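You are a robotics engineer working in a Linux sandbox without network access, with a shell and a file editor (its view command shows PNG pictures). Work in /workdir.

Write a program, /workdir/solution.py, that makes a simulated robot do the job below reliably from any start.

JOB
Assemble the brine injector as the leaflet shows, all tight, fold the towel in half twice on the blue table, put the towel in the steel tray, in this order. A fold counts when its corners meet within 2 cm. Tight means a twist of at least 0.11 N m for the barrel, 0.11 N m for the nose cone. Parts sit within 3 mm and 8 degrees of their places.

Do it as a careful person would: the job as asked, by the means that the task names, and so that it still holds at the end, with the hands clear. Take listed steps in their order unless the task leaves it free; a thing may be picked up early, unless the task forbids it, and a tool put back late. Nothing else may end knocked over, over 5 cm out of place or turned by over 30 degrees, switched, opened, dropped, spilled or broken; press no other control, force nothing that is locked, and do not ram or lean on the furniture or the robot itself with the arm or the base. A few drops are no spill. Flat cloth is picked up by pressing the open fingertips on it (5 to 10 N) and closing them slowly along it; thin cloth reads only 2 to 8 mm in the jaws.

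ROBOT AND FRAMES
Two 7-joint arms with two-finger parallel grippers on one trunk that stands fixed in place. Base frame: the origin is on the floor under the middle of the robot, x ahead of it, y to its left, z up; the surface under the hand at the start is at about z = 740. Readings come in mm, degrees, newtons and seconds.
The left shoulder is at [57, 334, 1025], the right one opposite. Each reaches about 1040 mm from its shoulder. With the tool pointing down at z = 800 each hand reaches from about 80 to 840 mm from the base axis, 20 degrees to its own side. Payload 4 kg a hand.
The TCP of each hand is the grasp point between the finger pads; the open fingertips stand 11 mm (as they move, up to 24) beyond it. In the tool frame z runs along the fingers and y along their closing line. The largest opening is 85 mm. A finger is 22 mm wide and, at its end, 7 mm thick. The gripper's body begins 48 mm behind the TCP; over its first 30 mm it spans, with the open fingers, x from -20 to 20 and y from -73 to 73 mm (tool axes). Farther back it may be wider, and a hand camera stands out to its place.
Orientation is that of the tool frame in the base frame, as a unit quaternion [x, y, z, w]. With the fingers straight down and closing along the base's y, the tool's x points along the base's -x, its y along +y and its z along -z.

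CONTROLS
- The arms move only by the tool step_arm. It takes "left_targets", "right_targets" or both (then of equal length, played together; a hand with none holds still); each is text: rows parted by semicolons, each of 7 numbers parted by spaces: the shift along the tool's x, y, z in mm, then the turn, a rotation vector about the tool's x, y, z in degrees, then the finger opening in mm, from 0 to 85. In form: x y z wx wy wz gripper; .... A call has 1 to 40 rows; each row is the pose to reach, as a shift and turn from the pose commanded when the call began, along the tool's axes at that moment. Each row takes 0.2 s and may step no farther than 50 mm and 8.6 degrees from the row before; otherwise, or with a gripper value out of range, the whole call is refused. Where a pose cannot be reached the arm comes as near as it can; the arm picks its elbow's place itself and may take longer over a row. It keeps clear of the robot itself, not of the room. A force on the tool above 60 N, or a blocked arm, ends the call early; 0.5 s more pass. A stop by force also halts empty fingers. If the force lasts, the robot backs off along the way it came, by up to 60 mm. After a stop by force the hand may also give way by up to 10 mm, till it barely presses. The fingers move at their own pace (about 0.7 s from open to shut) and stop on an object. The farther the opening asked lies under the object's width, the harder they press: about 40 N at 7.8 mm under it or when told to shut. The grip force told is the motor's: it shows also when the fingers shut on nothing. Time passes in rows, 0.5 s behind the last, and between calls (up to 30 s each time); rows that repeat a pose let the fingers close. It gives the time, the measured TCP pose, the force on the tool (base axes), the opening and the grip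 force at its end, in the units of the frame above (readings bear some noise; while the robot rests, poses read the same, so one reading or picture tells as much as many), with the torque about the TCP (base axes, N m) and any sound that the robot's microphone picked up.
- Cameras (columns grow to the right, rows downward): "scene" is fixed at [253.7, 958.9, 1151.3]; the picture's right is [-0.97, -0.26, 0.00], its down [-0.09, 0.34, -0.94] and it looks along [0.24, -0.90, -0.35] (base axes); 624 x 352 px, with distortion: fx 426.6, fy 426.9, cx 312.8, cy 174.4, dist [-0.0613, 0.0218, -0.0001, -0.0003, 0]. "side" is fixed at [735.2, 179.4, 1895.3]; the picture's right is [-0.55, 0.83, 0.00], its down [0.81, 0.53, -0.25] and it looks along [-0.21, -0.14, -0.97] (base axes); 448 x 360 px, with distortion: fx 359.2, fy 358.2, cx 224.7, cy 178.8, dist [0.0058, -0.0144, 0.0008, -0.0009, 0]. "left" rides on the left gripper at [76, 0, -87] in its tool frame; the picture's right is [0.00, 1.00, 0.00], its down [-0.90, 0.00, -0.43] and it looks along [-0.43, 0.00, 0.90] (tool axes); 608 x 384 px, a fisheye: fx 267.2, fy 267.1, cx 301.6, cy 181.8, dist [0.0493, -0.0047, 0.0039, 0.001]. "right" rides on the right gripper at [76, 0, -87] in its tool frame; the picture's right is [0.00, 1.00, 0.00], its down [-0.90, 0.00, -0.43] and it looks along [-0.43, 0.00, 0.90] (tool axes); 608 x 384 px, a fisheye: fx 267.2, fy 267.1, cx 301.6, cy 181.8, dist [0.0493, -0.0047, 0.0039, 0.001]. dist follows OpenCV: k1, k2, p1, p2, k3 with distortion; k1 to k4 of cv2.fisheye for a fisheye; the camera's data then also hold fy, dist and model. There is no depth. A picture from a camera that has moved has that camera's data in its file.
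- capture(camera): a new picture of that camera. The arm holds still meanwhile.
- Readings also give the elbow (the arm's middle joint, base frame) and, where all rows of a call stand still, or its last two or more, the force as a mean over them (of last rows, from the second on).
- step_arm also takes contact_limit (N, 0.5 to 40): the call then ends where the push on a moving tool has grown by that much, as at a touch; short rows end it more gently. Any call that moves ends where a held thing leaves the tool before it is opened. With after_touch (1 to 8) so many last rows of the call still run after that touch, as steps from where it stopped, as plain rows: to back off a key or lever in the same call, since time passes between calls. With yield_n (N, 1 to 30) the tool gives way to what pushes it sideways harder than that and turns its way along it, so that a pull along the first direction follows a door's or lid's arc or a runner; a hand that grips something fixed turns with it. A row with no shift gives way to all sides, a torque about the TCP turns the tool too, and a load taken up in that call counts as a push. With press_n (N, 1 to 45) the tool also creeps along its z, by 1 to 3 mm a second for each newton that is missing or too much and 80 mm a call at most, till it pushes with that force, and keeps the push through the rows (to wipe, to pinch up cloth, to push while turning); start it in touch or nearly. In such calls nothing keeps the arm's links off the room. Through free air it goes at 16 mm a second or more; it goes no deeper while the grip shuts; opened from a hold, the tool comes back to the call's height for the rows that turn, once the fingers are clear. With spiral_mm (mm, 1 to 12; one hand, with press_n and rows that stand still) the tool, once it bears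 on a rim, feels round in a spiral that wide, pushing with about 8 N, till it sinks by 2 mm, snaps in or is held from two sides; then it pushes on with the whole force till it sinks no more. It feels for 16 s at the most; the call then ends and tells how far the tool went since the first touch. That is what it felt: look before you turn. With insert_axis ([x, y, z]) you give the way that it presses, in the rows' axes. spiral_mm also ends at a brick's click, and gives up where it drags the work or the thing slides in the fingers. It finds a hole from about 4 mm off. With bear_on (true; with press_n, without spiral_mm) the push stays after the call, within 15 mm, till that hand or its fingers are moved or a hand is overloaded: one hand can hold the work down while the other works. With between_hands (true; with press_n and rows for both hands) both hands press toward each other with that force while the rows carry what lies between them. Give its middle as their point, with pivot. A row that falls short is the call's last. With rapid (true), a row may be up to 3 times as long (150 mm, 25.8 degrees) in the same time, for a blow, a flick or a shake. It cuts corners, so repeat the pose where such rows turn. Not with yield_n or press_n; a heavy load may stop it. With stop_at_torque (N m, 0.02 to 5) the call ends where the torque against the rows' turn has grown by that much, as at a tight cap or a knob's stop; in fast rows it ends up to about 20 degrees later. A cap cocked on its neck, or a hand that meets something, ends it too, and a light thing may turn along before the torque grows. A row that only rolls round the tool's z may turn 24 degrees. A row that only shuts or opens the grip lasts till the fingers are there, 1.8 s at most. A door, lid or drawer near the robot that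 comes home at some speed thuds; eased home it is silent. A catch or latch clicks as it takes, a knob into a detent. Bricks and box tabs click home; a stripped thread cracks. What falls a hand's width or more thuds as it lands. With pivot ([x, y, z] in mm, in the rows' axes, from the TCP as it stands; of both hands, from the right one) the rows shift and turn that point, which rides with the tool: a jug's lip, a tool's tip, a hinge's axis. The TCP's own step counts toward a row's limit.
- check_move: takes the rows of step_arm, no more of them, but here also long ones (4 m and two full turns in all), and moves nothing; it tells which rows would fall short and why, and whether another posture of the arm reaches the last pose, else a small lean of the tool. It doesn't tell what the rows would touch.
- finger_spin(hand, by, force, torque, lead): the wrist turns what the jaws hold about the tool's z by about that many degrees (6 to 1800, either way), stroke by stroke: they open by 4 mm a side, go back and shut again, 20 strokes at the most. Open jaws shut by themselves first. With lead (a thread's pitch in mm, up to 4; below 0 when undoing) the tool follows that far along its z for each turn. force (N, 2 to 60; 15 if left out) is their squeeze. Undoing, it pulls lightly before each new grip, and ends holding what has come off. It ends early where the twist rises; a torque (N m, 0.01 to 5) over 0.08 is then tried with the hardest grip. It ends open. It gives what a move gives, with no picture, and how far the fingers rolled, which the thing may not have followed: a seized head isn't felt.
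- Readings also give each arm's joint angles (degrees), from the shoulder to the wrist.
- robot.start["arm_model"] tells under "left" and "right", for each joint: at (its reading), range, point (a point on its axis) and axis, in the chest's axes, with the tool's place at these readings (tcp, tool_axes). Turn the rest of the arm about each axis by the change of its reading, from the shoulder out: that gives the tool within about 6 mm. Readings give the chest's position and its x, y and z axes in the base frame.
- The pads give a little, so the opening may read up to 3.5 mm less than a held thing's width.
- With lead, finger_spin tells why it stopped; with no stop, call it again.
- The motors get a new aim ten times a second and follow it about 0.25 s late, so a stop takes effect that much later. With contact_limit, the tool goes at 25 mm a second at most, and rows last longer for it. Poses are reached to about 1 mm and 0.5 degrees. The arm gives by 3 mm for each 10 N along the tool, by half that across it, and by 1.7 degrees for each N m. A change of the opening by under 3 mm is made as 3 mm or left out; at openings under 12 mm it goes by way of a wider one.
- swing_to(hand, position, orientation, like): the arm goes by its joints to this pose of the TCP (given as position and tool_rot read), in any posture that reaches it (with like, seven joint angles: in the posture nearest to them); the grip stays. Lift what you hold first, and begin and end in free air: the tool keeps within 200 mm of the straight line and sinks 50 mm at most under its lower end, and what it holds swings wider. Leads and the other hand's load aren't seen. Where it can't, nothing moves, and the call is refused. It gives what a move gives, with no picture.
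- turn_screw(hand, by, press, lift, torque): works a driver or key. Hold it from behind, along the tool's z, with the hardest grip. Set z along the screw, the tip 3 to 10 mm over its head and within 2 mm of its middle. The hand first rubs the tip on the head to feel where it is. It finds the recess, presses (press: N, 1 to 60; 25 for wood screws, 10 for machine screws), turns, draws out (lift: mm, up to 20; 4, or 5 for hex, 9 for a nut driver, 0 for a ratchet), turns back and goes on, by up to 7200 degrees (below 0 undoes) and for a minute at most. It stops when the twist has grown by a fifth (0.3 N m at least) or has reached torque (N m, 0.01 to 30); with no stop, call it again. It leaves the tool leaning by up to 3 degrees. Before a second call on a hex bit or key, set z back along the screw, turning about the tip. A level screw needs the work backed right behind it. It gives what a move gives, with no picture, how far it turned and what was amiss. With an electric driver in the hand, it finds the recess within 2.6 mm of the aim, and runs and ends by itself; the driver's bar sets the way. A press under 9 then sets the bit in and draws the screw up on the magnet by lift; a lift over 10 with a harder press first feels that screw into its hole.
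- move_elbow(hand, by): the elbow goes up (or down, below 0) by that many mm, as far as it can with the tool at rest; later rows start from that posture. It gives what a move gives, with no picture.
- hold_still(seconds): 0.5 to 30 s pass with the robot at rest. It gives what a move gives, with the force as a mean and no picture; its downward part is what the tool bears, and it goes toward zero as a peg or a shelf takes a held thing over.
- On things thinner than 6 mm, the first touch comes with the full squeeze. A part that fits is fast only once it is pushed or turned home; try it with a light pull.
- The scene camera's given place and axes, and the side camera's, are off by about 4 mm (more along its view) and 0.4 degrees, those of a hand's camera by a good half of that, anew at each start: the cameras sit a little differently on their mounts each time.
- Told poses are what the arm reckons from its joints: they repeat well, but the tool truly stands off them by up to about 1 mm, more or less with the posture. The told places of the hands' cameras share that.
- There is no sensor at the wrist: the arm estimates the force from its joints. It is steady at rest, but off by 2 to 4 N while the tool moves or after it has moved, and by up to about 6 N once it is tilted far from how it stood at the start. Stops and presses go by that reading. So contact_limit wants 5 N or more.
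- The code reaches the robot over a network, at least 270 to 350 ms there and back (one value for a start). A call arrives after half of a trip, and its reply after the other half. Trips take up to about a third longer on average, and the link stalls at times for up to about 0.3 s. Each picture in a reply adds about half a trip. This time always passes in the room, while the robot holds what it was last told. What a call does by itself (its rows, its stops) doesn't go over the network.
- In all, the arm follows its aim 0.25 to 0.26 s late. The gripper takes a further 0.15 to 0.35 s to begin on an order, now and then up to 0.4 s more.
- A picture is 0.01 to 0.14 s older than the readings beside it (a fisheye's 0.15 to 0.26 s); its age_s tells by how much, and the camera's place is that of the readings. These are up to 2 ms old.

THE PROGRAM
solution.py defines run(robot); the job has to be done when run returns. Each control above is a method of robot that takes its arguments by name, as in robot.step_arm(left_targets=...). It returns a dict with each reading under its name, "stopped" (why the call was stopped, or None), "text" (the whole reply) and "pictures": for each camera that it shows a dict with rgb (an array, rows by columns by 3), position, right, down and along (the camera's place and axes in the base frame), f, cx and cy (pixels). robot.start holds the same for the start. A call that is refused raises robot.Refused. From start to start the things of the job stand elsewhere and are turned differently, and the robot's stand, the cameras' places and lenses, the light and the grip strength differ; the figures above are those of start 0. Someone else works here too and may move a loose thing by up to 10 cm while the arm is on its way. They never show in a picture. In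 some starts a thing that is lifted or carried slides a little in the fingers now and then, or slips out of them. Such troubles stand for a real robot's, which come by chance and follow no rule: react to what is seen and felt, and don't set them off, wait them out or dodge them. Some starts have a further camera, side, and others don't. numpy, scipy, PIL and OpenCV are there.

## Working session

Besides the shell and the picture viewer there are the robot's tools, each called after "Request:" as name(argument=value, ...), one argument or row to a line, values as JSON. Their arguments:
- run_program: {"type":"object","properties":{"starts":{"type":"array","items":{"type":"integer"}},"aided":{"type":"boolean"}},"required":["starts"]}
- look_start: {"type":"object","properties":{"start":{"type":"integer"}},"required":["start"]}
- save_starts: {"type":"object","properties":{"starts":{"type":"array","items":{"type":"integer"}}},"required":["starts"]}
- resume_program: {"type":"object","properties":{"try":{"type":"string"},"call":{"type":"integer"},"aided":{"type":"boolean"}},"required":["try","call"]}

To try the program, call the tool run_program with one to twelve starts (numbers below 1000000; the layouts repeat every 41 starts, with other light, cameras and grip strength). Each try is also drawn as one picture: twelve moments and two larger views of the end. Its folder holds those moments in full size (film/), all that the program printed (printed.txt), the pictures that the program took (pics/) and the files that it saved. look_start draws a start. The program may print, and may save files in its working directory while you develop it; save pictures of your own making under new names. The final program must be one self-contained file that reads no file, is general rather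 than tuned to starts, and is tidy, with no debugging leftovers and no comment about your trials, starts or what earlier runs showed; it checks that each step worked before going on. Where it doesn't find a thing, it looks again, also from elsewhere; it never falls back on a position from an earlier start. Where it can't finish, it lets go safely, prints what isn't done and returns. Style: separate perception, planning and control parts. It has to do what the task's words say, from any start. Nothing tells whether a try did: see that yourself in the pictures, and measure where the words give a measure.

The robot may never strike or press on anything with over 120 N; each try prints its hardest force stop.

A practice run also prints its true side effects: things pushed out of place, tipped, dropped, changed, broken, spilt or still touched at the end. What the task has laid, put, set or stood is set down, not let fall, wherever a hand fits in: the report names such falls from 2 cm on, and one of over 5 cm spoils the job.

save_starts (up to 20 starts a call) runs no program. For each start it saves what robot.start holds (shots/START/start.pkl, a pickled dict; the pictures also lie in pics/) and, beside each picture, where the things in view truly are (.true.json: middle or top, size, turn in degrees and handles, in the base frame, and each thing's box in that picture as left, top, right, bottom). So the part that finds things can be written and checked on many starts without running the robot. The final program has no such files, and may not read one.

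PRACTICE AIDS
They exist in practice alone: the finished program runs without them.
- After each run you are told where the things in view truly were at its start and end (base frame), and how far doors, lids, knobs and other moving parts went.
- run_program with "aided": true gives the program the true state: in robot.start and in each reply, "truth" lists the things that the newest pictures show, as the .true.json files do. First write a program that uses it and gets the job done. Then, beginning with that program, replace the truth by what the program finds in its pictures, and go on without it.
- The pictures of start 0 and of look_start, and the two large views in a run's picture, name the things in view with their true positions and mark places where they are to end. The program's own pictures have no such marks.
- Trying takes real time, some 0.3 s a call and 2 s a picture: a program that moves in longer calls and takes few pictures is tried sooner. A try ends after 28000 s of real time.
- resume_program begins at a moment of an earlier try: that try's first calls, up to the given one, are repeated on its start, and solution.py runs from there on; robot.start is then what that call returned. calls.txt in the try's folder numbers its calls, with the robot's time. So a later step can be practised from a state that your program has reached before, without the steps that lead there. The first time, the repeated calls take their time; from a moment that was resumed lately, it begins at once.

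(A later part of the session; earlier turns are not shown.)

```bash
cd /workdir && cat src/h_plan3.py
```

```text
# ---------------------------------------------------------------------------
# Planning: how to handle the towel
# ---------------------------------------------------------------------------

ASIDE = 18.0  # of a nip from the cloth's edge, across the closing line
GLIDE = 0.28  # the slope on which the hanging cloth is brought down, so that its end trails from the first touch
WIDEST = 315.0  # how far apart two corners are pulled at most
HOVER = 3.0  # of the fingertips over the table, before they are pressed on to smooth the cloth
OVERLAP = 4.0  # the first fold is made this far behind the middle, as its upper half creeps back when it is laid


@dataclasses.dataclass
class Pinch:
    """How the fingertips gather the cloth, and how they let it go."""

    sweep: float  # the opening from which they close
    press: float
    creep: float = 0.0  # how far the hand goes outward meanwhile; at half the sweep, one finger stands still
    smooths: bool = False  # they open bearing on the cloth, the inner one standing still, and so undo the pinch
    lean: float = 0.0  # of the hand at the end
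    pace: float = 6.0  # of the fingers, for each row
    drift: float = 0.0  # how far they slide away from the shoulder as they are pressed on
    tug: float = 0.0  # they come down backwards, so that the hem falls outward, and then draw the cloth taut again by this much

    @property
    def taken_up(self):
        """How much cloth on each side of the middle gets between the fingers."""
        return self.sweep / 2 - 5

    @property
    def ahead(self):
        """How far the cloth will lie ahead of where it is let go."""
        return self.sweep + 8 if self.smooths else self.sweep / 2

    @property
    def stroke(self):
        """How far the hand goes outward while it lets go."""
        return self.smooths * self.sweep / 2 + self.tug


SHAKE, SPREAD = Pinch(42, 7), Pinch(42, 7, smooths=True, tug=32)
FOLDS, CARRY = (Pinch(42, 7), Pinch(72, 10, lean=20, pace=3, drift=4)), Pinch(80, 10, -40, smooths=True)


@dataclasses.dataclass
class Nip:
    """Where the fingertips hold the cloth. They close along the outward direction; the hand leans that way."""

    point: np.ndarray
    outward: np.ndarray
    lean: float = 0.0

    def tool(self, side, pitch):
        R = turn(np.cross(Z, self.outward), self.lean) @ down(bearing(self.outward) + 90 * side, pitch)
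        return Pose(self.point - fingertip(0) * R[:, 2] + 11 * abs(math.sin(math.radians(pitch))) * Z, R)

    def shifted(self, shift):
        return Nip(self.point + shift, self.outward)


def front_of(nips):
    return nips[0].outward if len(nips) == 1 else unit(np.cross(nips[1].point - nips[0].point, Z))


def abreast(middle, outward, span, lean=0.0, count=2):
    """Nips side by side, from the right to the left of the outward direction."""
    return [Nip(middle + k * span * np.cross(Z, outward), outward, lean) for k in ((-0.5, 0.5) if count == 2 else (0,))]


@dataclasses.dataclass
class Hang:
    """How the cloth hangs from its nips: their span, and its drop below them, give or take the doubt."""

    span: float
    drop: float
    doubt: float = 12.0
    slack: bool = False  # the span is a guess; the true one has to be felt
    neat: bool = True  # it hangs by a line of its weave, and so will lie flat

    @classmethod
    def by_corners(cls, span):
        return cls(span, float(np.interp(span, (150, 215, 275, WIDEST), (330, 305, 247, 245))), 22, neat=False)


@dataclasses.dataclass
class Handling:
    """Lifting the cloth by some nips till it hangs free, then drawing it out one way, and a little along the table, to an end."""

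    nips: list
    pinch: Pinch
    hang: Hang
    way: np.ndarray
    end: np.ndarray
    slip: float
    lean: float
    clearance: float
    cost: float = 0.0
    folded: tuple = ()  # if it makes a fold: the length of the spine, and the depth from there to the open edge

    def stages(self):
        """The nips over the cloth, on it, lifted, with it hanging, carried over, round the first touch, and at the end."""
        nips, way, (span, drop, doubt, slack, _) = self.nips, self.way, dataclasses.astuple(self.hang)
        outward, middle, gap = front_of(nips), np.mean([nip.point for nip in nips], axis=0), norm(nips[0].point - nips[-1].point)
        touch, glide = self.end - (drop + self.slip) * way + drop * Z, way / GLIDE - Z
        top, early = touch - doubt * glide, min(max(drop - 190, 0) / 220, 0.5)
        hanging = middle + early * (top - middle) * [1, 1, 0] + ((1 - early / 4) * drop + self.clearance) * Z
        later = [(top + max(self.clearance - doubt, 1) * Z, self.lean), (top, self.lean), (touch + (doubt + 8) * glide, self.lean)]
        if self.pinch.smooths:
            later += [(self.end - self.pinch.tug / 3 * way + 28 * Z, 0), (self.end - self.pinch.tug * way + HOVER * Z, 0)]
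        else:
            later += [(self.end + 10 * Z, self.pinch.lean)]
        return [[nip.shifted(70 * Z + unit(nip.point - middle) * max(90 - gap / 2, 0)) for nip in nips], nips,
                [nip.shifted(40 * Z + self.pinch.creep * nip.outward) for nip in nips],
                abreast(hanging, turn(Z, early * wrap(bearing(way) - bearing(outward))) @ outward,
                        np.clip(gap - 15, 140, 215) if slack else span, 0, len(nips)),
                *(abreast(point, way, span, lean, len(nips)) for point, lean in later)]


@dataclasses.dataclass
class Course:
    """One hand's share in handling the cloth: a pose for each stage, and one drawn back."""

    arm: Arm
    stance: tuple
    poses: list
    way: list  # the same in shorter steps, each with its joint angles and the room that the arm takes up
    joints: np.ndarray
    cost: float
    bulk: np.ndarray


def courses_for(planner, arm, nips, pinch, counts):
    """The ways in which one arm can take these nips, stage by stage."""
    courses, rise = [], level_under(nips[1].point, planner.things) - TABLE_Z
    homeward = unit((arm.kinematics.shoulder - nips[1].point) * [1, 1, 0])
    nips = [nips[0], nips[1].shifted((rise + 6 * (rise > 0)) * Z + pinch.drift * homeward), *nips[2:]]
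    for side, pitch in itertools.product((1, -1), (0, 14, -14, 26)):
        poses = [nip.tool(side, pitch) for nip in nips]
        poses.append(poses[-1].shifted(pinch.stroke * nips[-1].outward) @ Pose(-55 * Z))
        way = [poses[0], *through(poses, counts)]
        joints, strain = planner.posture(arm, way)
        if joints is None:
            continue
        parts = (pinch.sweep, way[:counts[0] + 1]), (20, way[counts[0]:]), (max(pinch.smooths * pinch.sweep, 32), way[-1:])
        balls = [placed_at(hand_balls(width), part) for width, part in parts]
        room = min(gaps(b, planner.obstacles("table", "towel"), 25).min() for b in balls)
        if room > 5:
            cost = strain + abs(pitch) / 14 + 4 * shortfall(room, 25) + np.abs(joints[0] - arm.joints).max() / 150
            courses.append(Course(arm, (side, pitch), poses, way, joints, cost, arm.bulk(way, joints, 20)))
    return courses


def share_out(planner, stages, pinch, bound=np.inf):
    """The cheapest way, if below the bound, for the arms to take the nips through these stages: its cost, and a course for each nip."""
    hands, best = list(zip(*stages)), None
    counts = [*paces([[nip.tool(1, 0) for nip in nips] for nips in hands], 60, 20), 1]
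    for arms in itertools.permutations(planner.arms, len(hands)):
        for courses in itertools.product(*(courses_for(planner, *pair, pinch, counts) for pair in zip(arms, hands))):
            cost = sum(course.cost for course in courses)
            if cost < bound and len(courses) == 2:
                room = apart(courses[0].bulk, courses[1].bulk).min()
                cost += 4 * shortfall(room, 45) if room > 20 else np.inf
            if cost < bound:
                best, bound = courses, cost
    return bound, best


def plan_handling(planner, options):
    """The cheapest of these handlings that the arms can do, and its courses."""
    best, least, patience, pickups = (None, None), np.inf, 10, {}
    for option in sorted(options, key=lambda option: option.cost):
        if id(option.nips) not in pickups:
            pickups[id(option.nips)] = share_out(planner, option.stages()[:3], option.pinch)[0]
        if option.cost >= least - 2 or not patience:
            break
        if option.cost + pickups[id(option.nips)] < least:
            patience -= least < np.inf
            cost, courses = share_out(planner, option.stages(), option.pinch, least - option.cost)
            if courses:
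                best, least = (option, courses), option.cost + cost
    return best


class Floor:
    """How unwelcome the towel is at each spot of the table's front part: lying there, swept along, or with the hands at it."""

    STEP = 6.0
    WEIGHTS = {"stand": (0, 7, 0, 20), "leaflet": (1, 1.5, 16, 22), "tray": (4, 0.6, 2, 12), "board": (1, 1, 1, 20)}  # and a margin

    def __init__(self, things):
        self.table, self.stand = things["table top"].pose, things["stand"].pose.p
        self.spots = np.stack(np.meshgrid(*(np.arange(*ends, self.STEP) for ends in ((-540, 300), (-600, 500))), [0], indexing="ij"), -1)[:, :, 0]
        self.brink = shortfall(np.maximum(self.inland(self.table @ self.spots) + 10, 0), 25)
        self.layers = np.multiply.outer((0, 0.2, 1), self.brink)
        for name, (*weights, margin) in self.WEIGHTS.items():
            corners = self.table.inverse() @ (things[name].pose @ things[name].shape.vertices) - self.spots[0, 0]
            free = cv2.fillConvexPoly(np.ones(self.brink.shape, np.uint8), cv2.convexHull(np.int32(corners[:, 1::-1] / self.STEP + 0.5)), 0)
            self.layers += np.multiply.outer(weights, shortfall(self.STEP * cv2.distanceTransform(free, cv2.DIST_L2, 5), margin))
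        self.home = np.zeros(3)
        self.place = functools.cache(self.place)
        self.home = self.place(0, 300, 360, 0, 1, 0)[0]

    def inland(self, points):
        """How far behind the table's near edge some points are."""
        return (self.table.inverse() @ points)[..., 0] + TABLE_TOP.vertices[:, 0].max()

    def place(self, yaw, length, width, slip, care, pull=1.0):
        """The middle of the best place for a rectangle that is drawn this way, the last of it along the table, and its cost."""
        offsets = lattice(*[np.arange(-60, 61) * self.STEP] * 2, [0]) @ self.table.R.T
        along, across = offsets @ heading(yaw), np.abs(offsets @ heading(yaw + 90)) < width / 2
        lying, swept, ahead = (across & (along < length / 2) & (along > length / 2 - depth) for depth in (length, length + slip, 40))
        layers = (self.layers[0] + care * self.brink, *self.layers[1:])
        cost = sum(cv2.filter2D(layer, -1, np.float64(weights.reshape(121, 121)), borderType=cv2.BORDER_REPLICATE)
                   for layer, weights in zip(layers, (lying, swept, ahead))) * self.STEP ** 2 / 2500
        spots = self.table @ self.spots
        cost += pull * (np.linalg.norm(spots - self.home, axis=-1) / 100) ** 2
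        cost += (np.maximum(spots[..., 0] + offsets[swept, 0].max() - 700, 0) / 50) ** 2
        cost += (np.maximum(220 - spots[..., 0] - offsets[swept, 0].min(), 0) / 30) ** 2
        cost[(self.spots[..., 0] > -80) | (np.abs(self.spots[..., 1]) > 200)] = np.inf
        best = np.unravel_index(cost.argmin(), cost.shape)
        return spots[best].copy(), float(cost[best])


def layings(floor, nips, pinch, hang, width, cost, folded=()):
    """Options for laying the cloth out anew on the table, with the outward side of the nips ahead."""
    options, length = [], 10 * round((hang.drop + pinch.ahead) / 10)
    for way, (extra, care, stint) in itertools.product(map(heading, range(0, 360, 30)), ((35, 6, 0), (10, 6, 1.5), (10, 0.7, 8))):
        slip = (hang.doubt + 8) * (1 / GLIDE - 1) + extra
        middle, crowding = floor.place(bearing(way), length, width, slip + hang.doubt, care)
        end = middle + way * (hang.drop - pinch.ahead) / 2
        tail = end - hang.drop * way
        crowding += 0 if folded else (max(-170 - tail[1], 0) * abs(way[1]) + max(tail[0] - 640, 0)) / 12  # out of one arm's reach
        for lean in (0, 30, 55)[:2 + (hang.drop > 300)]:
            option = Handling(nips, pinch, hang, way, end, slip, lean, 20 if hang.drop > 380 else 35, 0, folded)
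            track = np.array([[nip.point for nip in stage] for stage in option.stages()[1:]])
            nearness = shortfall(np.linalg.norm((np.linspace(track[:-1], track[1:], 5) - floor.stand)[..., :2], axis=-1).min() - 55, 55)
            overboard = shortfall(max(floor.inland(track[3:].mean(1)).min() + 20, 0), 110) * (2 if len(nips) > 1 else 40)
            askew = abs(way[0] * way[1]) * (8 if len(nips) > 1 and hang.drop > 200 else 2)
            option.cost = cost + crowding + askew + (angle_between(front_of(nips), way) + lean) / 60 + 10 * nearness + overboard + stint
            options.append(option)
    return options


def turned_round(nips):
    return [Nip(nip.point, -nip.outward) for nip in nips[::-1]]


def nips_on(weave, axis, across, ends):
    """Nips at the two ends of a line along an axis of the weave; their outward side is that of the higher places."""
    frames = [weave.frame(np.roll((along, across), axis)) for along in ends]
    nips = [Nip(vec(*frame[0, :2], TABLE_Z), unit(frame[2 - axis])) for frame in frames]
    return nips if np.cross(nips[1].point - nips[0].point, Z) @ nips[0].outward > 0 else nips[::-1]


def held_before(nip, last):
    return any(norm((nip.point - other.point)[:2]) < 60 for other in last)


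def stretchings(floor, outline, last, toll):
    """Options for lifting the towel by a long line of its weave: at best a hem, and the one that trailed last.

    Mostly it is turned over, which leaves the held edge on top; a short hem falls open from there in the first fold."""
    lines = []
    for weave, axis, end in itertools.product(outline.weaves, (0, 1), (0, 1)):
        size, hem_at = TOWEL if len(weave.cells) > 20 else np.roll(vec(*TOWEL[::-1]), axis), end * weave.last[1 - axis]
        doubled = outline.area < 0.6 * TOWEL.prod() and weave.last[axis] > 6 and weave.last[1 - axis] < 4
        for across, first, final in weave.strips(axis):
            inside, missing = abs(across - hem_at) - 0.5, STRIPES[axis] - 1 - (final - first)
            if final - first < 4 or inside >= weave.last[1 - axis] / 2:
                continue
            hem = min(weave.hems[1 - axis, end] * STRIPES[axis] / (final - first), 1) if inside <= doubled else 0
            fault = outline.fault(weave, np.roll(lattice((first - 0.5, final + 0.5), [hem_at + end - 0.5]), axis, 1))
            inset = (SPREAD.sweep / 2 + 7) / CELL[1 - axis]
            nips = nips_on(weave, axis, across + (2 * end - 1) * (1 - inset), (first + 0.08, final - 0.08))
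            nips = nips if end else turned_round(nips)
            span = max(norm(nips[0].point - nips[1].point), (final - first - 0.18) * size[axis] / STRIPES[axis]) + 1
            drop = math.hypot(size[1 - axis] - (inside + inset) * CELL.min() - SPREAD.taken_up, ASIDE + missing * CELL[axis])
            leading = 1 + (nips[0].outward @ last[0].outward if last else 0)
            doubt = leading * (1 if weave.last[1 - axis] == STRIPES[1 - axis] - 1 else 6) + 20 * (1 - hem) + min(fault, 20) / 3
            cost = toll + 4.5 * missing + 6 * (final - first < 5) + (3 + 3 * doubled) * abs(inside - doubled) + doubt - 6 * axis
            lines.append((cost, axis == missing == 0, nips, Hang(span, min(drop, 400), 18), TOWEL[axis] + 10))
    idle = 25 if outline.area > 0.9 * TOWEL.prod() else 10
    return [option for cost, lengthwise, nips, *rest in sorted(lines, key=lambda line: line[0])[:4]
            for option in layings(floor, nips, SPREAD, *rest, cost + 10 * (not lengthwise))
            + layings(floor, turned_round(nips), SHAKE, *rest, cost + idle * lengthwise)]


def nips_at_corner(trust, point, ways):
    """Where to take a corner. One that lies flat is pinched along its weave, as it would only shear on the bias."""
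    point, inward = vec(*point[:2], TABLE_Z), unit(ways.sum(0))
    if trust < 0.6:
        return [Nip(point + 45 * inward, -inward)]
    normals = np.cross(Z, ways * [[1], [-1]])
    return [Nip(point + max(21 + 45 * ways[0] @ ways[1], 8) * hem + 31 * normal, -normal) for hem, normal in zip(ways, normals)]


def shakings_out(floor, outline, last, toll):
    """Options for lifting the towel by two of its corners, or else by one.

    A corner may also lie hidden where the towel was held last, and at the point farthest from there."""
    found = outline.corners()[:5]
    found.append((0.55, *outline.farthest_from([nip.point for nip in last] or [found[0][1] if found else floor.home])))
    corners = [(corner[0], nip) for corner in found for nip in nips_at_corner(*corner)]
    options = [option for trust, nip in sorted(corners, key=lambda corner: -corner[0])[:4]
               for option in layings(floor, [nip], SHAKE, Hang(0, 390, 20, neat=False), 250,
                                     toll + 56 - 14 * trust + 6 * held_before(nip, last))]
    corners += [(0.65, nip) for nip in last if outline.value("cloth", nip.point[None, None]) > 0.5]
    pairs = []
    for (first_trust, first), (second_trust, second) in itertools.permutations(corners, 2):
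        gap, front = norm(first.point - second.point), front_of([first, second])
        if 100 < gap < 430 and not (held_before(first, last) and held_before(second, last)):
            nips = [Nip(nip.point, nip.outward * (1 if nip.outward @ front > 0 else -1)) for nip in (first, second)]
            cost = 71 - 27 * (first_trust + second_trust) + np.clip(gap - 210, 0, 70) / 12 - 4 * (nips[0].outward + nips[1].outward) @ front
            pairs.append((cost, nips))
    slack = dataclasses.replace(Hang.by_corners(215), span=WIDEST - 6, slack=True)
    return options + [option for cost, nips in sorted(pairs, key=lambda pair: pair[0])[:8]
                      for option in layings(floor, nips, SHAKE, slack, 350, toll + cost)]


def halving(floor, nips, pinch, spine, depth, cost):
    """Options for folding the cloth along the line through two nips, by lifting it there and laying it down doubled."""
    return layings(floor, nips, pinch, Hang(norm(nips[0].point - nips[1].point), depth - pinch.taken_up), spine + 20, cost, (spine, depth))


def first_folds(floor, outline, drawn):
    """Options for the first fold, if the towel lies open. Its middle is found by counting stripes from a short hem.

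    The hem by which it was last drawn may be turned in. That half has to go on top, where it can be checked afterwards."""
    options = []
    for weave, sense in itertools.product(outline.weaves[:1], (1, -1)):
        (length, width), start = weave.last, weave.last[0] * (sense < 0)
        trailed = sense * unit(weave.frame(weave.last / 2)[1]) @ drawn > 0.9
        if width == STRIPES[1] - 1 and length >= STRIPES[0] - 1 - 2 * trailed:
            sides, rows = vec(-0.5, width + 0.5), np.abs(weave.cells[:, 0] - start)
            near, far = (outline.fault(weave, lattice(start + sense * vec(*places), sides)) for places in ((-0.5, 2, 4), (5, 6, 7)))
            cost = (15 * max(near - 6, 0) + 4.5 * max(far - 7, 0) + 24 * max(7 - length, 0) - 25
                    + 12 * max(5 * width - (rows < 5).sum() - 1, 0) + 6 * (2 * width - (np.abs(rows - 6) < 1).sum()) * (length > 6))
            nips = nips_on(weave, 1, start + sense * ((STRIPES[0] - 1) / 2 + OVERLAP / CELL[0]), sides + vec(ASIDE, -ASIDE) / CELL[1])
            options += halving(floor, turned_round(nips) if sense > 0 else nips, FOLDS[0], TOWEL[1], TOWEL[0] / 2, cost)
    return options


def nips_by_spine(outline, spine, span=0.0):
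    """Nips behind that edge of the folded towel which faces this way, and how the cloth would hang from them."""
    pose, depth, _ = outline.rectangle(spine)
    middle = pose @ ((depth / 2 - CARRY.ahead + CARRY.sweep / 2) * X)
    return abreast(middle, pose.R[:, 0], span, 0, 1 + (span > 0)), Hang(span, depth - CARRY.ahead, 15)


def second_folds(floor, outline, spine, sizes):
    """Options for the second fold, halfway between the pairs of corners; the last resort is to lay the towel elsewhere by its spine."""
    pose, (length, width) = outline.rectangle(spine)[0], sizes
    right, left = pose @ np.pad(outline.open_ends(pose).mean(0), ((0, 0), (0, 1)))
    across = unit(left - right)
    middle = (right + left) / 2 + np.cross(across, Z) * norm(pose.p - (right + left) / 2)
    nips, hang = nips_by_spine(outline, spine, length - 2 * ASIDE)
    return layings(floor, nips, CARRY, hang, length + 20, 25) + [option for outward in (across, -across) for option in halving(
        floor, abreast(middle, outward, width - 2 * ASIDE), FOLDS[1], width, length / 2, 0)]


def stowings(tray, outline, spine, side):
    """Options for drawing the folded towel into the tray by the spine of its last fold, at best with room left round its corners."""
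    nips, hang = nips_by_spine(outline, spine)
    ways = [(sign * tray.pose.R[:, axis], 15 * side * axis, 12 * (1 - axis)) for axis in (0, 1) for sign in (1, -1)]
    return [Handling(nips, CARRY, hang, way, tray.pose.p + aside * np.cross(way, Z) + 9 * Z, 50, 0, 75,
                     cost + angle_between(nips[0].outward, way) / 60) for way, aside, cost in ways]
```

```bash
cd /workdir && cat tmp/tv5.py; cat tmp/f2b.py; cat tools/tl.sh; cat exp/e16.py
```

```text
import sys; sys.path.insert(0,'tools')
from common import *
import re,ast
ims=[]; size=int(os.environ.get('S',390)); cols=int(os.environ.get('C',4)); half=int(os.environ.get('H',215))
for a in sys.argv[1:]:
    run,s,n=a.split(':'); looks=[]; last=None
    for l in open('/workdir/runs/%03d_start%s/log.txt'%(int(run),s)):
        m=re.search(r'(v\d+_\w+_inspect\d.pkl)',l)
        if m: last=m[1]
        if l.startswith('LOOK'): looks.append([last,[],'',re.search(r't=\d+',l)[0]])
        if l.startswith('PLAN'): looks[-1][1]=ast.literal_eval(l.split('nips ')[1].strip()); looks[-1][2]=re.search(r'way \S+',l)[0]
        if l.startswith('DRAW 2'): looks[-1][2]+=l.strip()[6:]
    for f,nips,txt,tt in (looks if n=='*' else [looks[int(i)] for i in n.split(',')]):
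        v=loadv('/workdir/runs/%03d_start%s/'%(int(run),s)+f); t=v.truth['towel']; c=np.array(t['centre']); k=size/(2*half)
        im=np.ascontiguousarray(gam(rectify(v,vec(c[0]+half,c[1]+half,742),-Y,-X,2*half,2*half,k),0.9)[:size,:size,::-1])
        q=lambda p:(int((c[1]+half-p[1])*k),int((c[0]+half-p[0])*k))
        for i,p in enumerate(t['own_corners']):
            pp=v.on_level(v.project(np.array(p,float)),742); cv2.circle(im,q(pp),4,(0,0,0),1); cv2.putText(im,'%s%d'%('ABCD'[i],p[2]-740),(q(pp)[0]+5,q(pp)[1]-4),0,0.45,(0,0,0))
        for p,col in zip(nips,((0,160,0),(255,0,0))): cv2.circle(im,q(p),int(21*k),col,2); cv2.circle(im,q(p),2,col,-1)
        ims.append(label(label(im,'%s:%s %s'%(run,s,tt)),txt,size-5))
sheet(ims,cols)
import sys; sys.path.insert(0,'/workdir/tools')
from common import *
import re,ast
SH={'stand':STAND,'board':BOARD,'pegs':BOARD_PEGS,'tray':TRAY,'leaflet':LEAFLET,'table top':TABLE_TOP}
def things_of(v):
    th={'table':TABLE}
    for k,(p,R) in v.data['things'].items():
        if k in PART_NAMED: th[k]=PART_NAMED[k].at(Pose(p,R))
        elif k in SH: th[k]=Body(SH[k],Pose(p,R))
    return th
def cases(folds):
  for d in sorted(glob.glob('/workdir/runs/01[6-9]_start*')+glob.glob('/workdir/runs/02*_start*')):
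    plan=None
    for l in open(d+'/log.txt'):
        m=re.search(r'(v\d+_\w+_inspect\d.pkl)',l)
        if m: last=m[1]
        if l.startswith('PLAN'): plan=l
        if l.startswith('LOOK') and plan:
            if 'folds %d'%folds in l: yield d[14:].replace('_start',':'),d+'/'+last,float(re.search(r'way (\S+)',plan)[1]),'CARRY' in plan
            plan=None
if __name__=='__main__':
  for name,f,way,stow in cases(2):
    v=loadv(f); th=things_of(v); c=np.array(v.truth['towel']['own_corners'],float)
    o=Outline(v,th,np.array(v.truth['towel']['centre'],float)); g=max(norm((a-b)[:2]) for a in c for b in c)
    if g>60 or not o.weaves: continue
    pose,deep,wide=o.rectangle(heading(way)); tips,tops=o.open_ends(pose); cc=pose.inverse()@c; cc=cc[np.argsort(cc[:,2])]
    k=int(cc[0,1]>0)
    print(name,'stow'*stow,'true %.0f est %.0f'%(g,o.fold_gap(heading(way),175,145)),'deep %.0f wide %.0f'%(deep,wide),'span %.0f'%(np.ptp(tips[:,1])-175),'dp',(deep/2-FRINGE-tips[[k,1-k],0]-145).round(),'unc',((tops-tips)*[1,2*k-1])[k].round(),(tops-tips)[1-k].round(),'| corners',' '.join('%d,%d,%d'%tuple(x) for x in (cc-[*tips[k],0])*[1,2*k-1,1]))
#!/bin/bash
# tl.sh RUN START... : one line for each handling of the towel
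R=$1; shift
for s in "$@"; do echo "== $s"; python - "$R" "$s" <<'PY'
import sys,re
out=''
for l in open(f'/workdir/runs/{sys.argv[1]}_start{sys.argv[2]}/log.txt'):
    l=l.strip()
    if l.startswith('LOOK'):
        print(out); m=re.match(r'LOOK t=(\d+) folds (\d) area (\S+) rect (.*?) weaves \[(.*?)\] own.*open (\S+) top (\S+) gaps (\[.*?\])',l)
        out='t%s f%s a%s r%s %s o%s g%s'%(m[1],m[2],m[3],m[4],re.sub(r'[\[\] ]','',m[5].split('), (')[0]),m[6],m[8].replace(' ','') if m[2]!='0' else '') if m else l[:100]
    elif l.startswith('PLAN'): out+=' | '+re.sub(r"\[\('.*",'',re.sub(r'PLAN \S+ optcost|fold \[\] ','',l)).replace('  ',' ')+'/'.join(x[0]+p for x,p in re.findall(r"\('(\w+)'.*?\], (\d+)\)",l))
    elif l.startswith('DRAW'): a=l.split(' ',3); out+=' '+a[2][0]+a[3].replace(' ','')
    elif l.startswith('TAUT'): out+=' taut'+l.split()[2]
    elif l.startswith(('PRINT','VARIANT','FAIL')): out+=' ## '+l[:80]
print(out)
PY
done
class TimeUp(BaseException): pass
def cap_time(rig, limit):
    old, t0 = Rig.call, time.time()
    def call(self, *a, **k):
        if time.time() - t0 > limit or self.reply['t'] > CAP_S: raise TimeUp()
        return old(self, *a, **k)
    Rig.call = call
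def corners(): return np.array(TRUTH['towel']['own_corners'], float)
def true_gap(n):
    g = sorted(norm((a - b)[:2]) for a, b in itertools.combinations(corners(), 2))
    return g[1] if n == 1 else g[-1]
_is_folded = TowelWork.is_folded
def is_folded(self, outline, stowed):
    r = _is_folded(self, outline, stowed)
    log('PRINT fold', len(self.folds), 'stowed' * bool(stowed), 'seen', r, 'true %s' % safe(lambda: round(true_gap(len(self.folds)))), 'in %.2f' % outline.share_in(self.rig.things['tray']))
    return r
TowelWork.is_folded = is_folded
def cy_coords(nips):
    middle, out = np.mean([n.point for n in nips], 0), front_of(nips); c = corners() - middle
    return np.c_[c @ out, c @ np.cross(Z, out), c[:, 2]]
def note(what, nips): log('CY', what, safe(lambda: cy_coords(nips).round().astype(int).tolist()))
def more_spies(rig):
    seen = []
    wrap_method(globals(), 'overhangs', None, lambda r, *a: seen.append(r.round().tolist()))
    wrap_method(TowelWork, 'pinch', lambda s, o, c: o.folded and s.folds and (note('start t=%.0f' % rig.reply['t'], o.nips), log('CY variant', dataclasses.astuple(o.pinch), [(k.arm.name, k.stance) for k in c])))
    wrap_method(TowelWork, 'holds_evenly', lambda *a: tag('lifted'), lambda r, s, o, arms: (note('lifted %s %s' % (r, [a.width for a in arms]), o.nips), log('PRINT even', r, seen[-2:])))
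def job(rig, scout):
    assembly_only(rig, scout); print('assembled at %.0f' % rig.reply['t']); log('WALL %.0f' % (time.time() - T0))
    with rig.avoiding(Body(ROUND_INJECTOR, rig.things["stand"].pose)):
        TowelWork(rig, scout).run()
    print('all done at %.0f' % rig.reply['t']); rig.let_go()
def run(robot):
    global T0
    Rig.TIME_ALLOWED = WALL - 300; T0 = time.time()
    rig, scout = begin(robot); more_spies(rig); log('START', which_start(), time.time())
    try:
        cap_time(rig, WALL); guarded(rig, lambda: job(rig, scout))
    except TimeUp:
        log('TIMEUP'); print('time up at %.0f' % rig.reply['t'])
    log('WALL %.0f' % (time.time() - T0))
CAP_S, WALL = 9000, 135 * 60
```

```bash
cd /workdir && S=300 C=6 H=175 python tmp/tv5.py 20:128:-2,-1 20:131:-2,-1 20:133:-2,-1 20:135:-2,-1 20:155:-2,-1 20:156:-2,-1 && python tmp/f2b.py 2>&1 | tail -60
```

```text
017:12  true 35 est 14 deep 152 wide 184 span 5 dp [ 1. -0.] unc [12. -7.] [ 5. 18.] | corners 14,-18,1 27,2,1 9,-8,6 -1,-16,7
017:12 stow true 15 est 27 deep 132 wide 181 span -5 dp [-15. -13.] unc [ 3. -3.] [  7. -19.] | corners 9,0,5 11,-10,6 -2,-9,9 3,0,11
017:18  true 28 est 34 deep 165 wide 186 span 8 dp [16. 13.] unc [  3. -13.] [  4. -19.] | corners 19,2,1 0,-9,1 26,-15,9 24,-2,11
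017:18 stow true 58 est 26 deep 157 wide 184 span -5 dp [3. 8.] unc [26.  7.] [  5. -26.] | corners 0,-29,5 22,7,5 48,-3,12 44,6,13
017:22  true 31 est 25 deep 155 wide 185 span 5 dp [6. 1.] unc [25. -1.] [16. 21.] | corners -2,-7,1 24,1,5 26,1,6 24,1,8
017:22 stow true 30 est 9 deep 142 wide 186 span 3 dp [ -0. -14.] unc [ 2. -9.] [ 6. 12.] | corners -3,-10,5 19,0,9 26,-3,10 22,-6,14
017:32  true 31 est 28 deep 161 wide 187 span 11 dp [13.  8.] unc [14. -6.] [  2. -19.] | corners 24,2,1 -5,-7,1 15,0,2 9,-5,5
017:32 stow true 20 est 25 deep 136 wide 179 span 1 dp [-13. -13.] unc [  6. -10.] [  7. -23.] | corners 13,2,5 -1,3,5 17,6,7 7,-8,9
017:38  true 17 est 13 deep 153 wide 185 span 7 dp [5. 2.] unc [ 5. -7.] [ 4. 23.] | corners 3,0,1 12,-2,1 -3,-9,1 6,-13,6
017:38 stow true 16 est 52 deep 120 wide 180 span 4 dp [-26. -28.] unc [-1. -8.] [-1. 15.] | corners 2,-6,5 6,-6,6 5,-1,7 2,-17,10
017:40  true 28 est 27 deep 162 wide 189 span 10 dp [12.  8.] unc [ 10. -19.] [ 18. -16.] | corners 25,3,1 0,-1,1 13,-8,8 10,-20,15
017:40 stow true 28 est 24 deep 136 wide 181 span -0 dp [-11. -17.] unc [ 20. -13.] [ 30. -12.] | corners 13,-14,5 0,0,5 22,-3,13 23,-14,24
017:48  true 13 est 7 deep 153 wide 184 span 5 dp [3. 1.] unc [ 2. -3.] [  2. -19.] | corners 11,2,1 4,-1,1 0,-1,1 2,-4,4
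017:48 stow true 24 est 55 deep 119 wide 179 span 2 dp [-28. -30.] unc [ -2. -19.] [ 14. -38.] | corners 3,0,5 2,-2,5 2,-4,8 0,-23,9
017:63  true 29 est 33 deep 165 wide 183 span 4 dp [16.  9.] unc [ 3. -7.] [-18.  21.] | corners -1,-6,1 19,0,1 27,-2,11 27,0,14
017:7  true 27 est 47 deep 172 wide 188 span 13 dp [23. 14.] unc [ 7. -7.] [  2. -29.] | corners 23,4,1 0,-6,1 24,-9,4 27,-6,13
017:7 stow true 29 est 24 deep 133 wide 180 span 1 dp [-12. -26.] unc [ 2. -4.] [  5. -20.] | corners 18,1,5 -2,-4,5 25,-4,8 26,-2,17
017:79  true 17 est 19 deep 159 wide 186 span 8 dp [9. 5.] unc [14. -2.] [ 7. 22.] | corners 11,3,1 -2,0,1 -2,-6,7 10,-2,10
017:79 stow true 15 est 26 deep 136 wide 183 span 9 dp [-12. -15.] unc [10. -9.] [ 7. 21.] | corners 0,0,5 1,0,7 0,-7,13 8,-10,14
018:12  true 24 est 29 deep 162 wide 193 span 21 dp [10.  1.] unc [  4. -17.] [  3. -18.] | corners 19,-7,1 0,0,1 12,-20,5 2,-16,9
018:40  true 9 est 8 deep 152 wide 185 span 7 dp [ 2. -0.] unc [ 3. -1.] [  1. -24.] | corners 0,-8,1 5,-5,1 0,-1,7 3,0,8
018:40 stow true 7 est 33 deep 133 wide 184 span 6 dp [-16. -19.] unc [3. 0.] [ -5. -22.] | corners -2,-6,5 -3,-6,7 0,0,14 0,-1,15
018:40 stow true 13 est 27 deep 133 wide 184 span 5 dp [-13. -19.] unc [ 1. -3.] [  1. -22.] | corners -2,-6,1 -5,-11,1 2,0,6 0,-3,8
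018:40 stow true 12 est 48 deep 125 wide 180 span 7 dp [-24. -26.] unc [  5. -40.] [ -6. -23.] | corners -4,-7,5 -6,-8,5 2,0,12 1,-3,14
018:40 stow true 27 est 30 deep 129 wide 187 span 8 dp [-14. -22.] unc [ 10. -42.] [  3. -24.] | corners 0,-9,1 -7,-24,1 6,-1,10 4,-4,12
018:53  true 13 est 16 deep 159 wide 183 span 2 dp [8. 6.] unc [11.  1.] [  6. -21.] | corners 1,-9,4 0,-2,6 11,0,7 9,0,11
018:53 stow true 13 est 12 deep 147 wide 183 span 3 dp [-1. -3.] unc [12. -0.] [  7. -28.] | corners 4,-3,8 0,-9,8 -2,-5,10 10,-3,14
018:53 stow true 14 est 72 deep 138 wide 184 span 2 dp [ -9. -15.] unc [85.  6.] [ 69. -20.] | corners 2,-3,2 -2,-5,3 0,-1,4 11,-2,8
019:0  true 28 est 31 deep 162 wide 186 span 8 dp [15.  8.] unc [20.  1.] [  5. -26.] | corners 17,-2,1 13,-9,2 18,0,5 -2,-17,6
019:28  true 42 est 51 deep 170 wide 185 span 8 dp [25. 14.] unc [38. -7.] [ 25. -20.] | corners 32,3,1 -2,-15,1 39,-6,5 37,-4,8
019:6  true 34 est 26 deep 161 wide 185 span 2 dp [13.  8.] unc [26.  0.] [ 14. -20.] | corners 30,-13,1 -2,-3,6 20,-3,8 24,-2,16
020:128  true 46 est 7 deep 152 wide 186 span 6 dp [2. 0.] unc [-0. -2.] [  1. -22.] | corners 35,-28,2 6,-11,3 3,0,4 0,0,5
020:128 stow true 43 est 58 deep 120 wide 183 span 3 dp [-29. -29.] unc [-0.  3.] [ -3. -20.] | corners 5,0,5 0,0,5 29,-32,7 5,-9,7
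020:131  true 14 est 8 deep 154 wide 182 span 4 dp [3. 3.] unc [ 2. -1.] [  0. -18.] | corners 3,-3,1 15,0,2 1,0,2 2,-1,4
020:131 stow true 22 est inf deep 103 wide 182 span -1 dp [-45. -46.] unc [-1. -0.] [  1. -59.] | corners 2,0,5 20,4,6 -1,1,6 0,0,8
020:133  true 23 est 18 deep 158 wide 188 span 11 dp [7. 8.] unc [ 3. -6.] [ 3. 22.] | corners 1,-6,1 18,2,1 -2,-5,2 10,-14,16
020:133 stow true 25 est 52 deep 120 wide 186 span 9 dp [-26. -29.] unc [  1. -15.] [12. 55.] | corners 1,0,5 2,-8,7 5,-6,8 6,-24,20
020:135  true 34 est 25 deep 158 wide 187 span 7 dp [12.  8.] unc [14. -3.] [ 1. 21.] | corners 23,0,1 16,-8,2 -3,-20,2 10,-2,7
020:135  true 32 est 14 deep 157 wide 184 span 6 dp [6. 2.] unc [13. -1.] [ 3. 20.] | corners 9,-3,1 -3,-12,3 6,-14,5 24,1,6
020:135 stow true 15 est 32 deep 130 wide 183 span 1 dp [-24. -16.] unc [12.  1.] [ 9. 25.] | corners 10,-7,8 0,-5,9 11,-1,10 13,-10,11
020:141  true 29 est 24 deep 161 wide 186 span 7 dp [11.  8.] unc [13. -3.] [  2. -20.] | corners 15,-4,1 25,3,2 -2,-6,4 15,0,16
020:155  true 21 est 11 deep 155 wide 183 span 5 dp [4. 5.] unc [ 0. -8.] [  1. -16.] | corners 4,-4,1 21,-5,1 4,0,3 0,-6,13
020:155 stow true 26 est 49 deep 124 wide 179 span 1 dp [-25. -26.] unc [-10. -23.] [14.  3.] | corners 0,-11,5 11,-8,5 -1,-1,6 -9,-25,16
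020:156  true 19 est 6 deep 149 wide 184 span 4 dp [-1. -1.] unc [ 3. -5.] [  2. -19.] | corners 3,0,1 14,3,1 2,-3,8 -1,-6,8
020:156 stow true 12 est 11 deep 144 wide 178 span -3 dp [-9. -6.] unc [11.  1.] [ 10. -25.] | corners 5,5,5 0,5,6 -1,1,13 10,0,14
```

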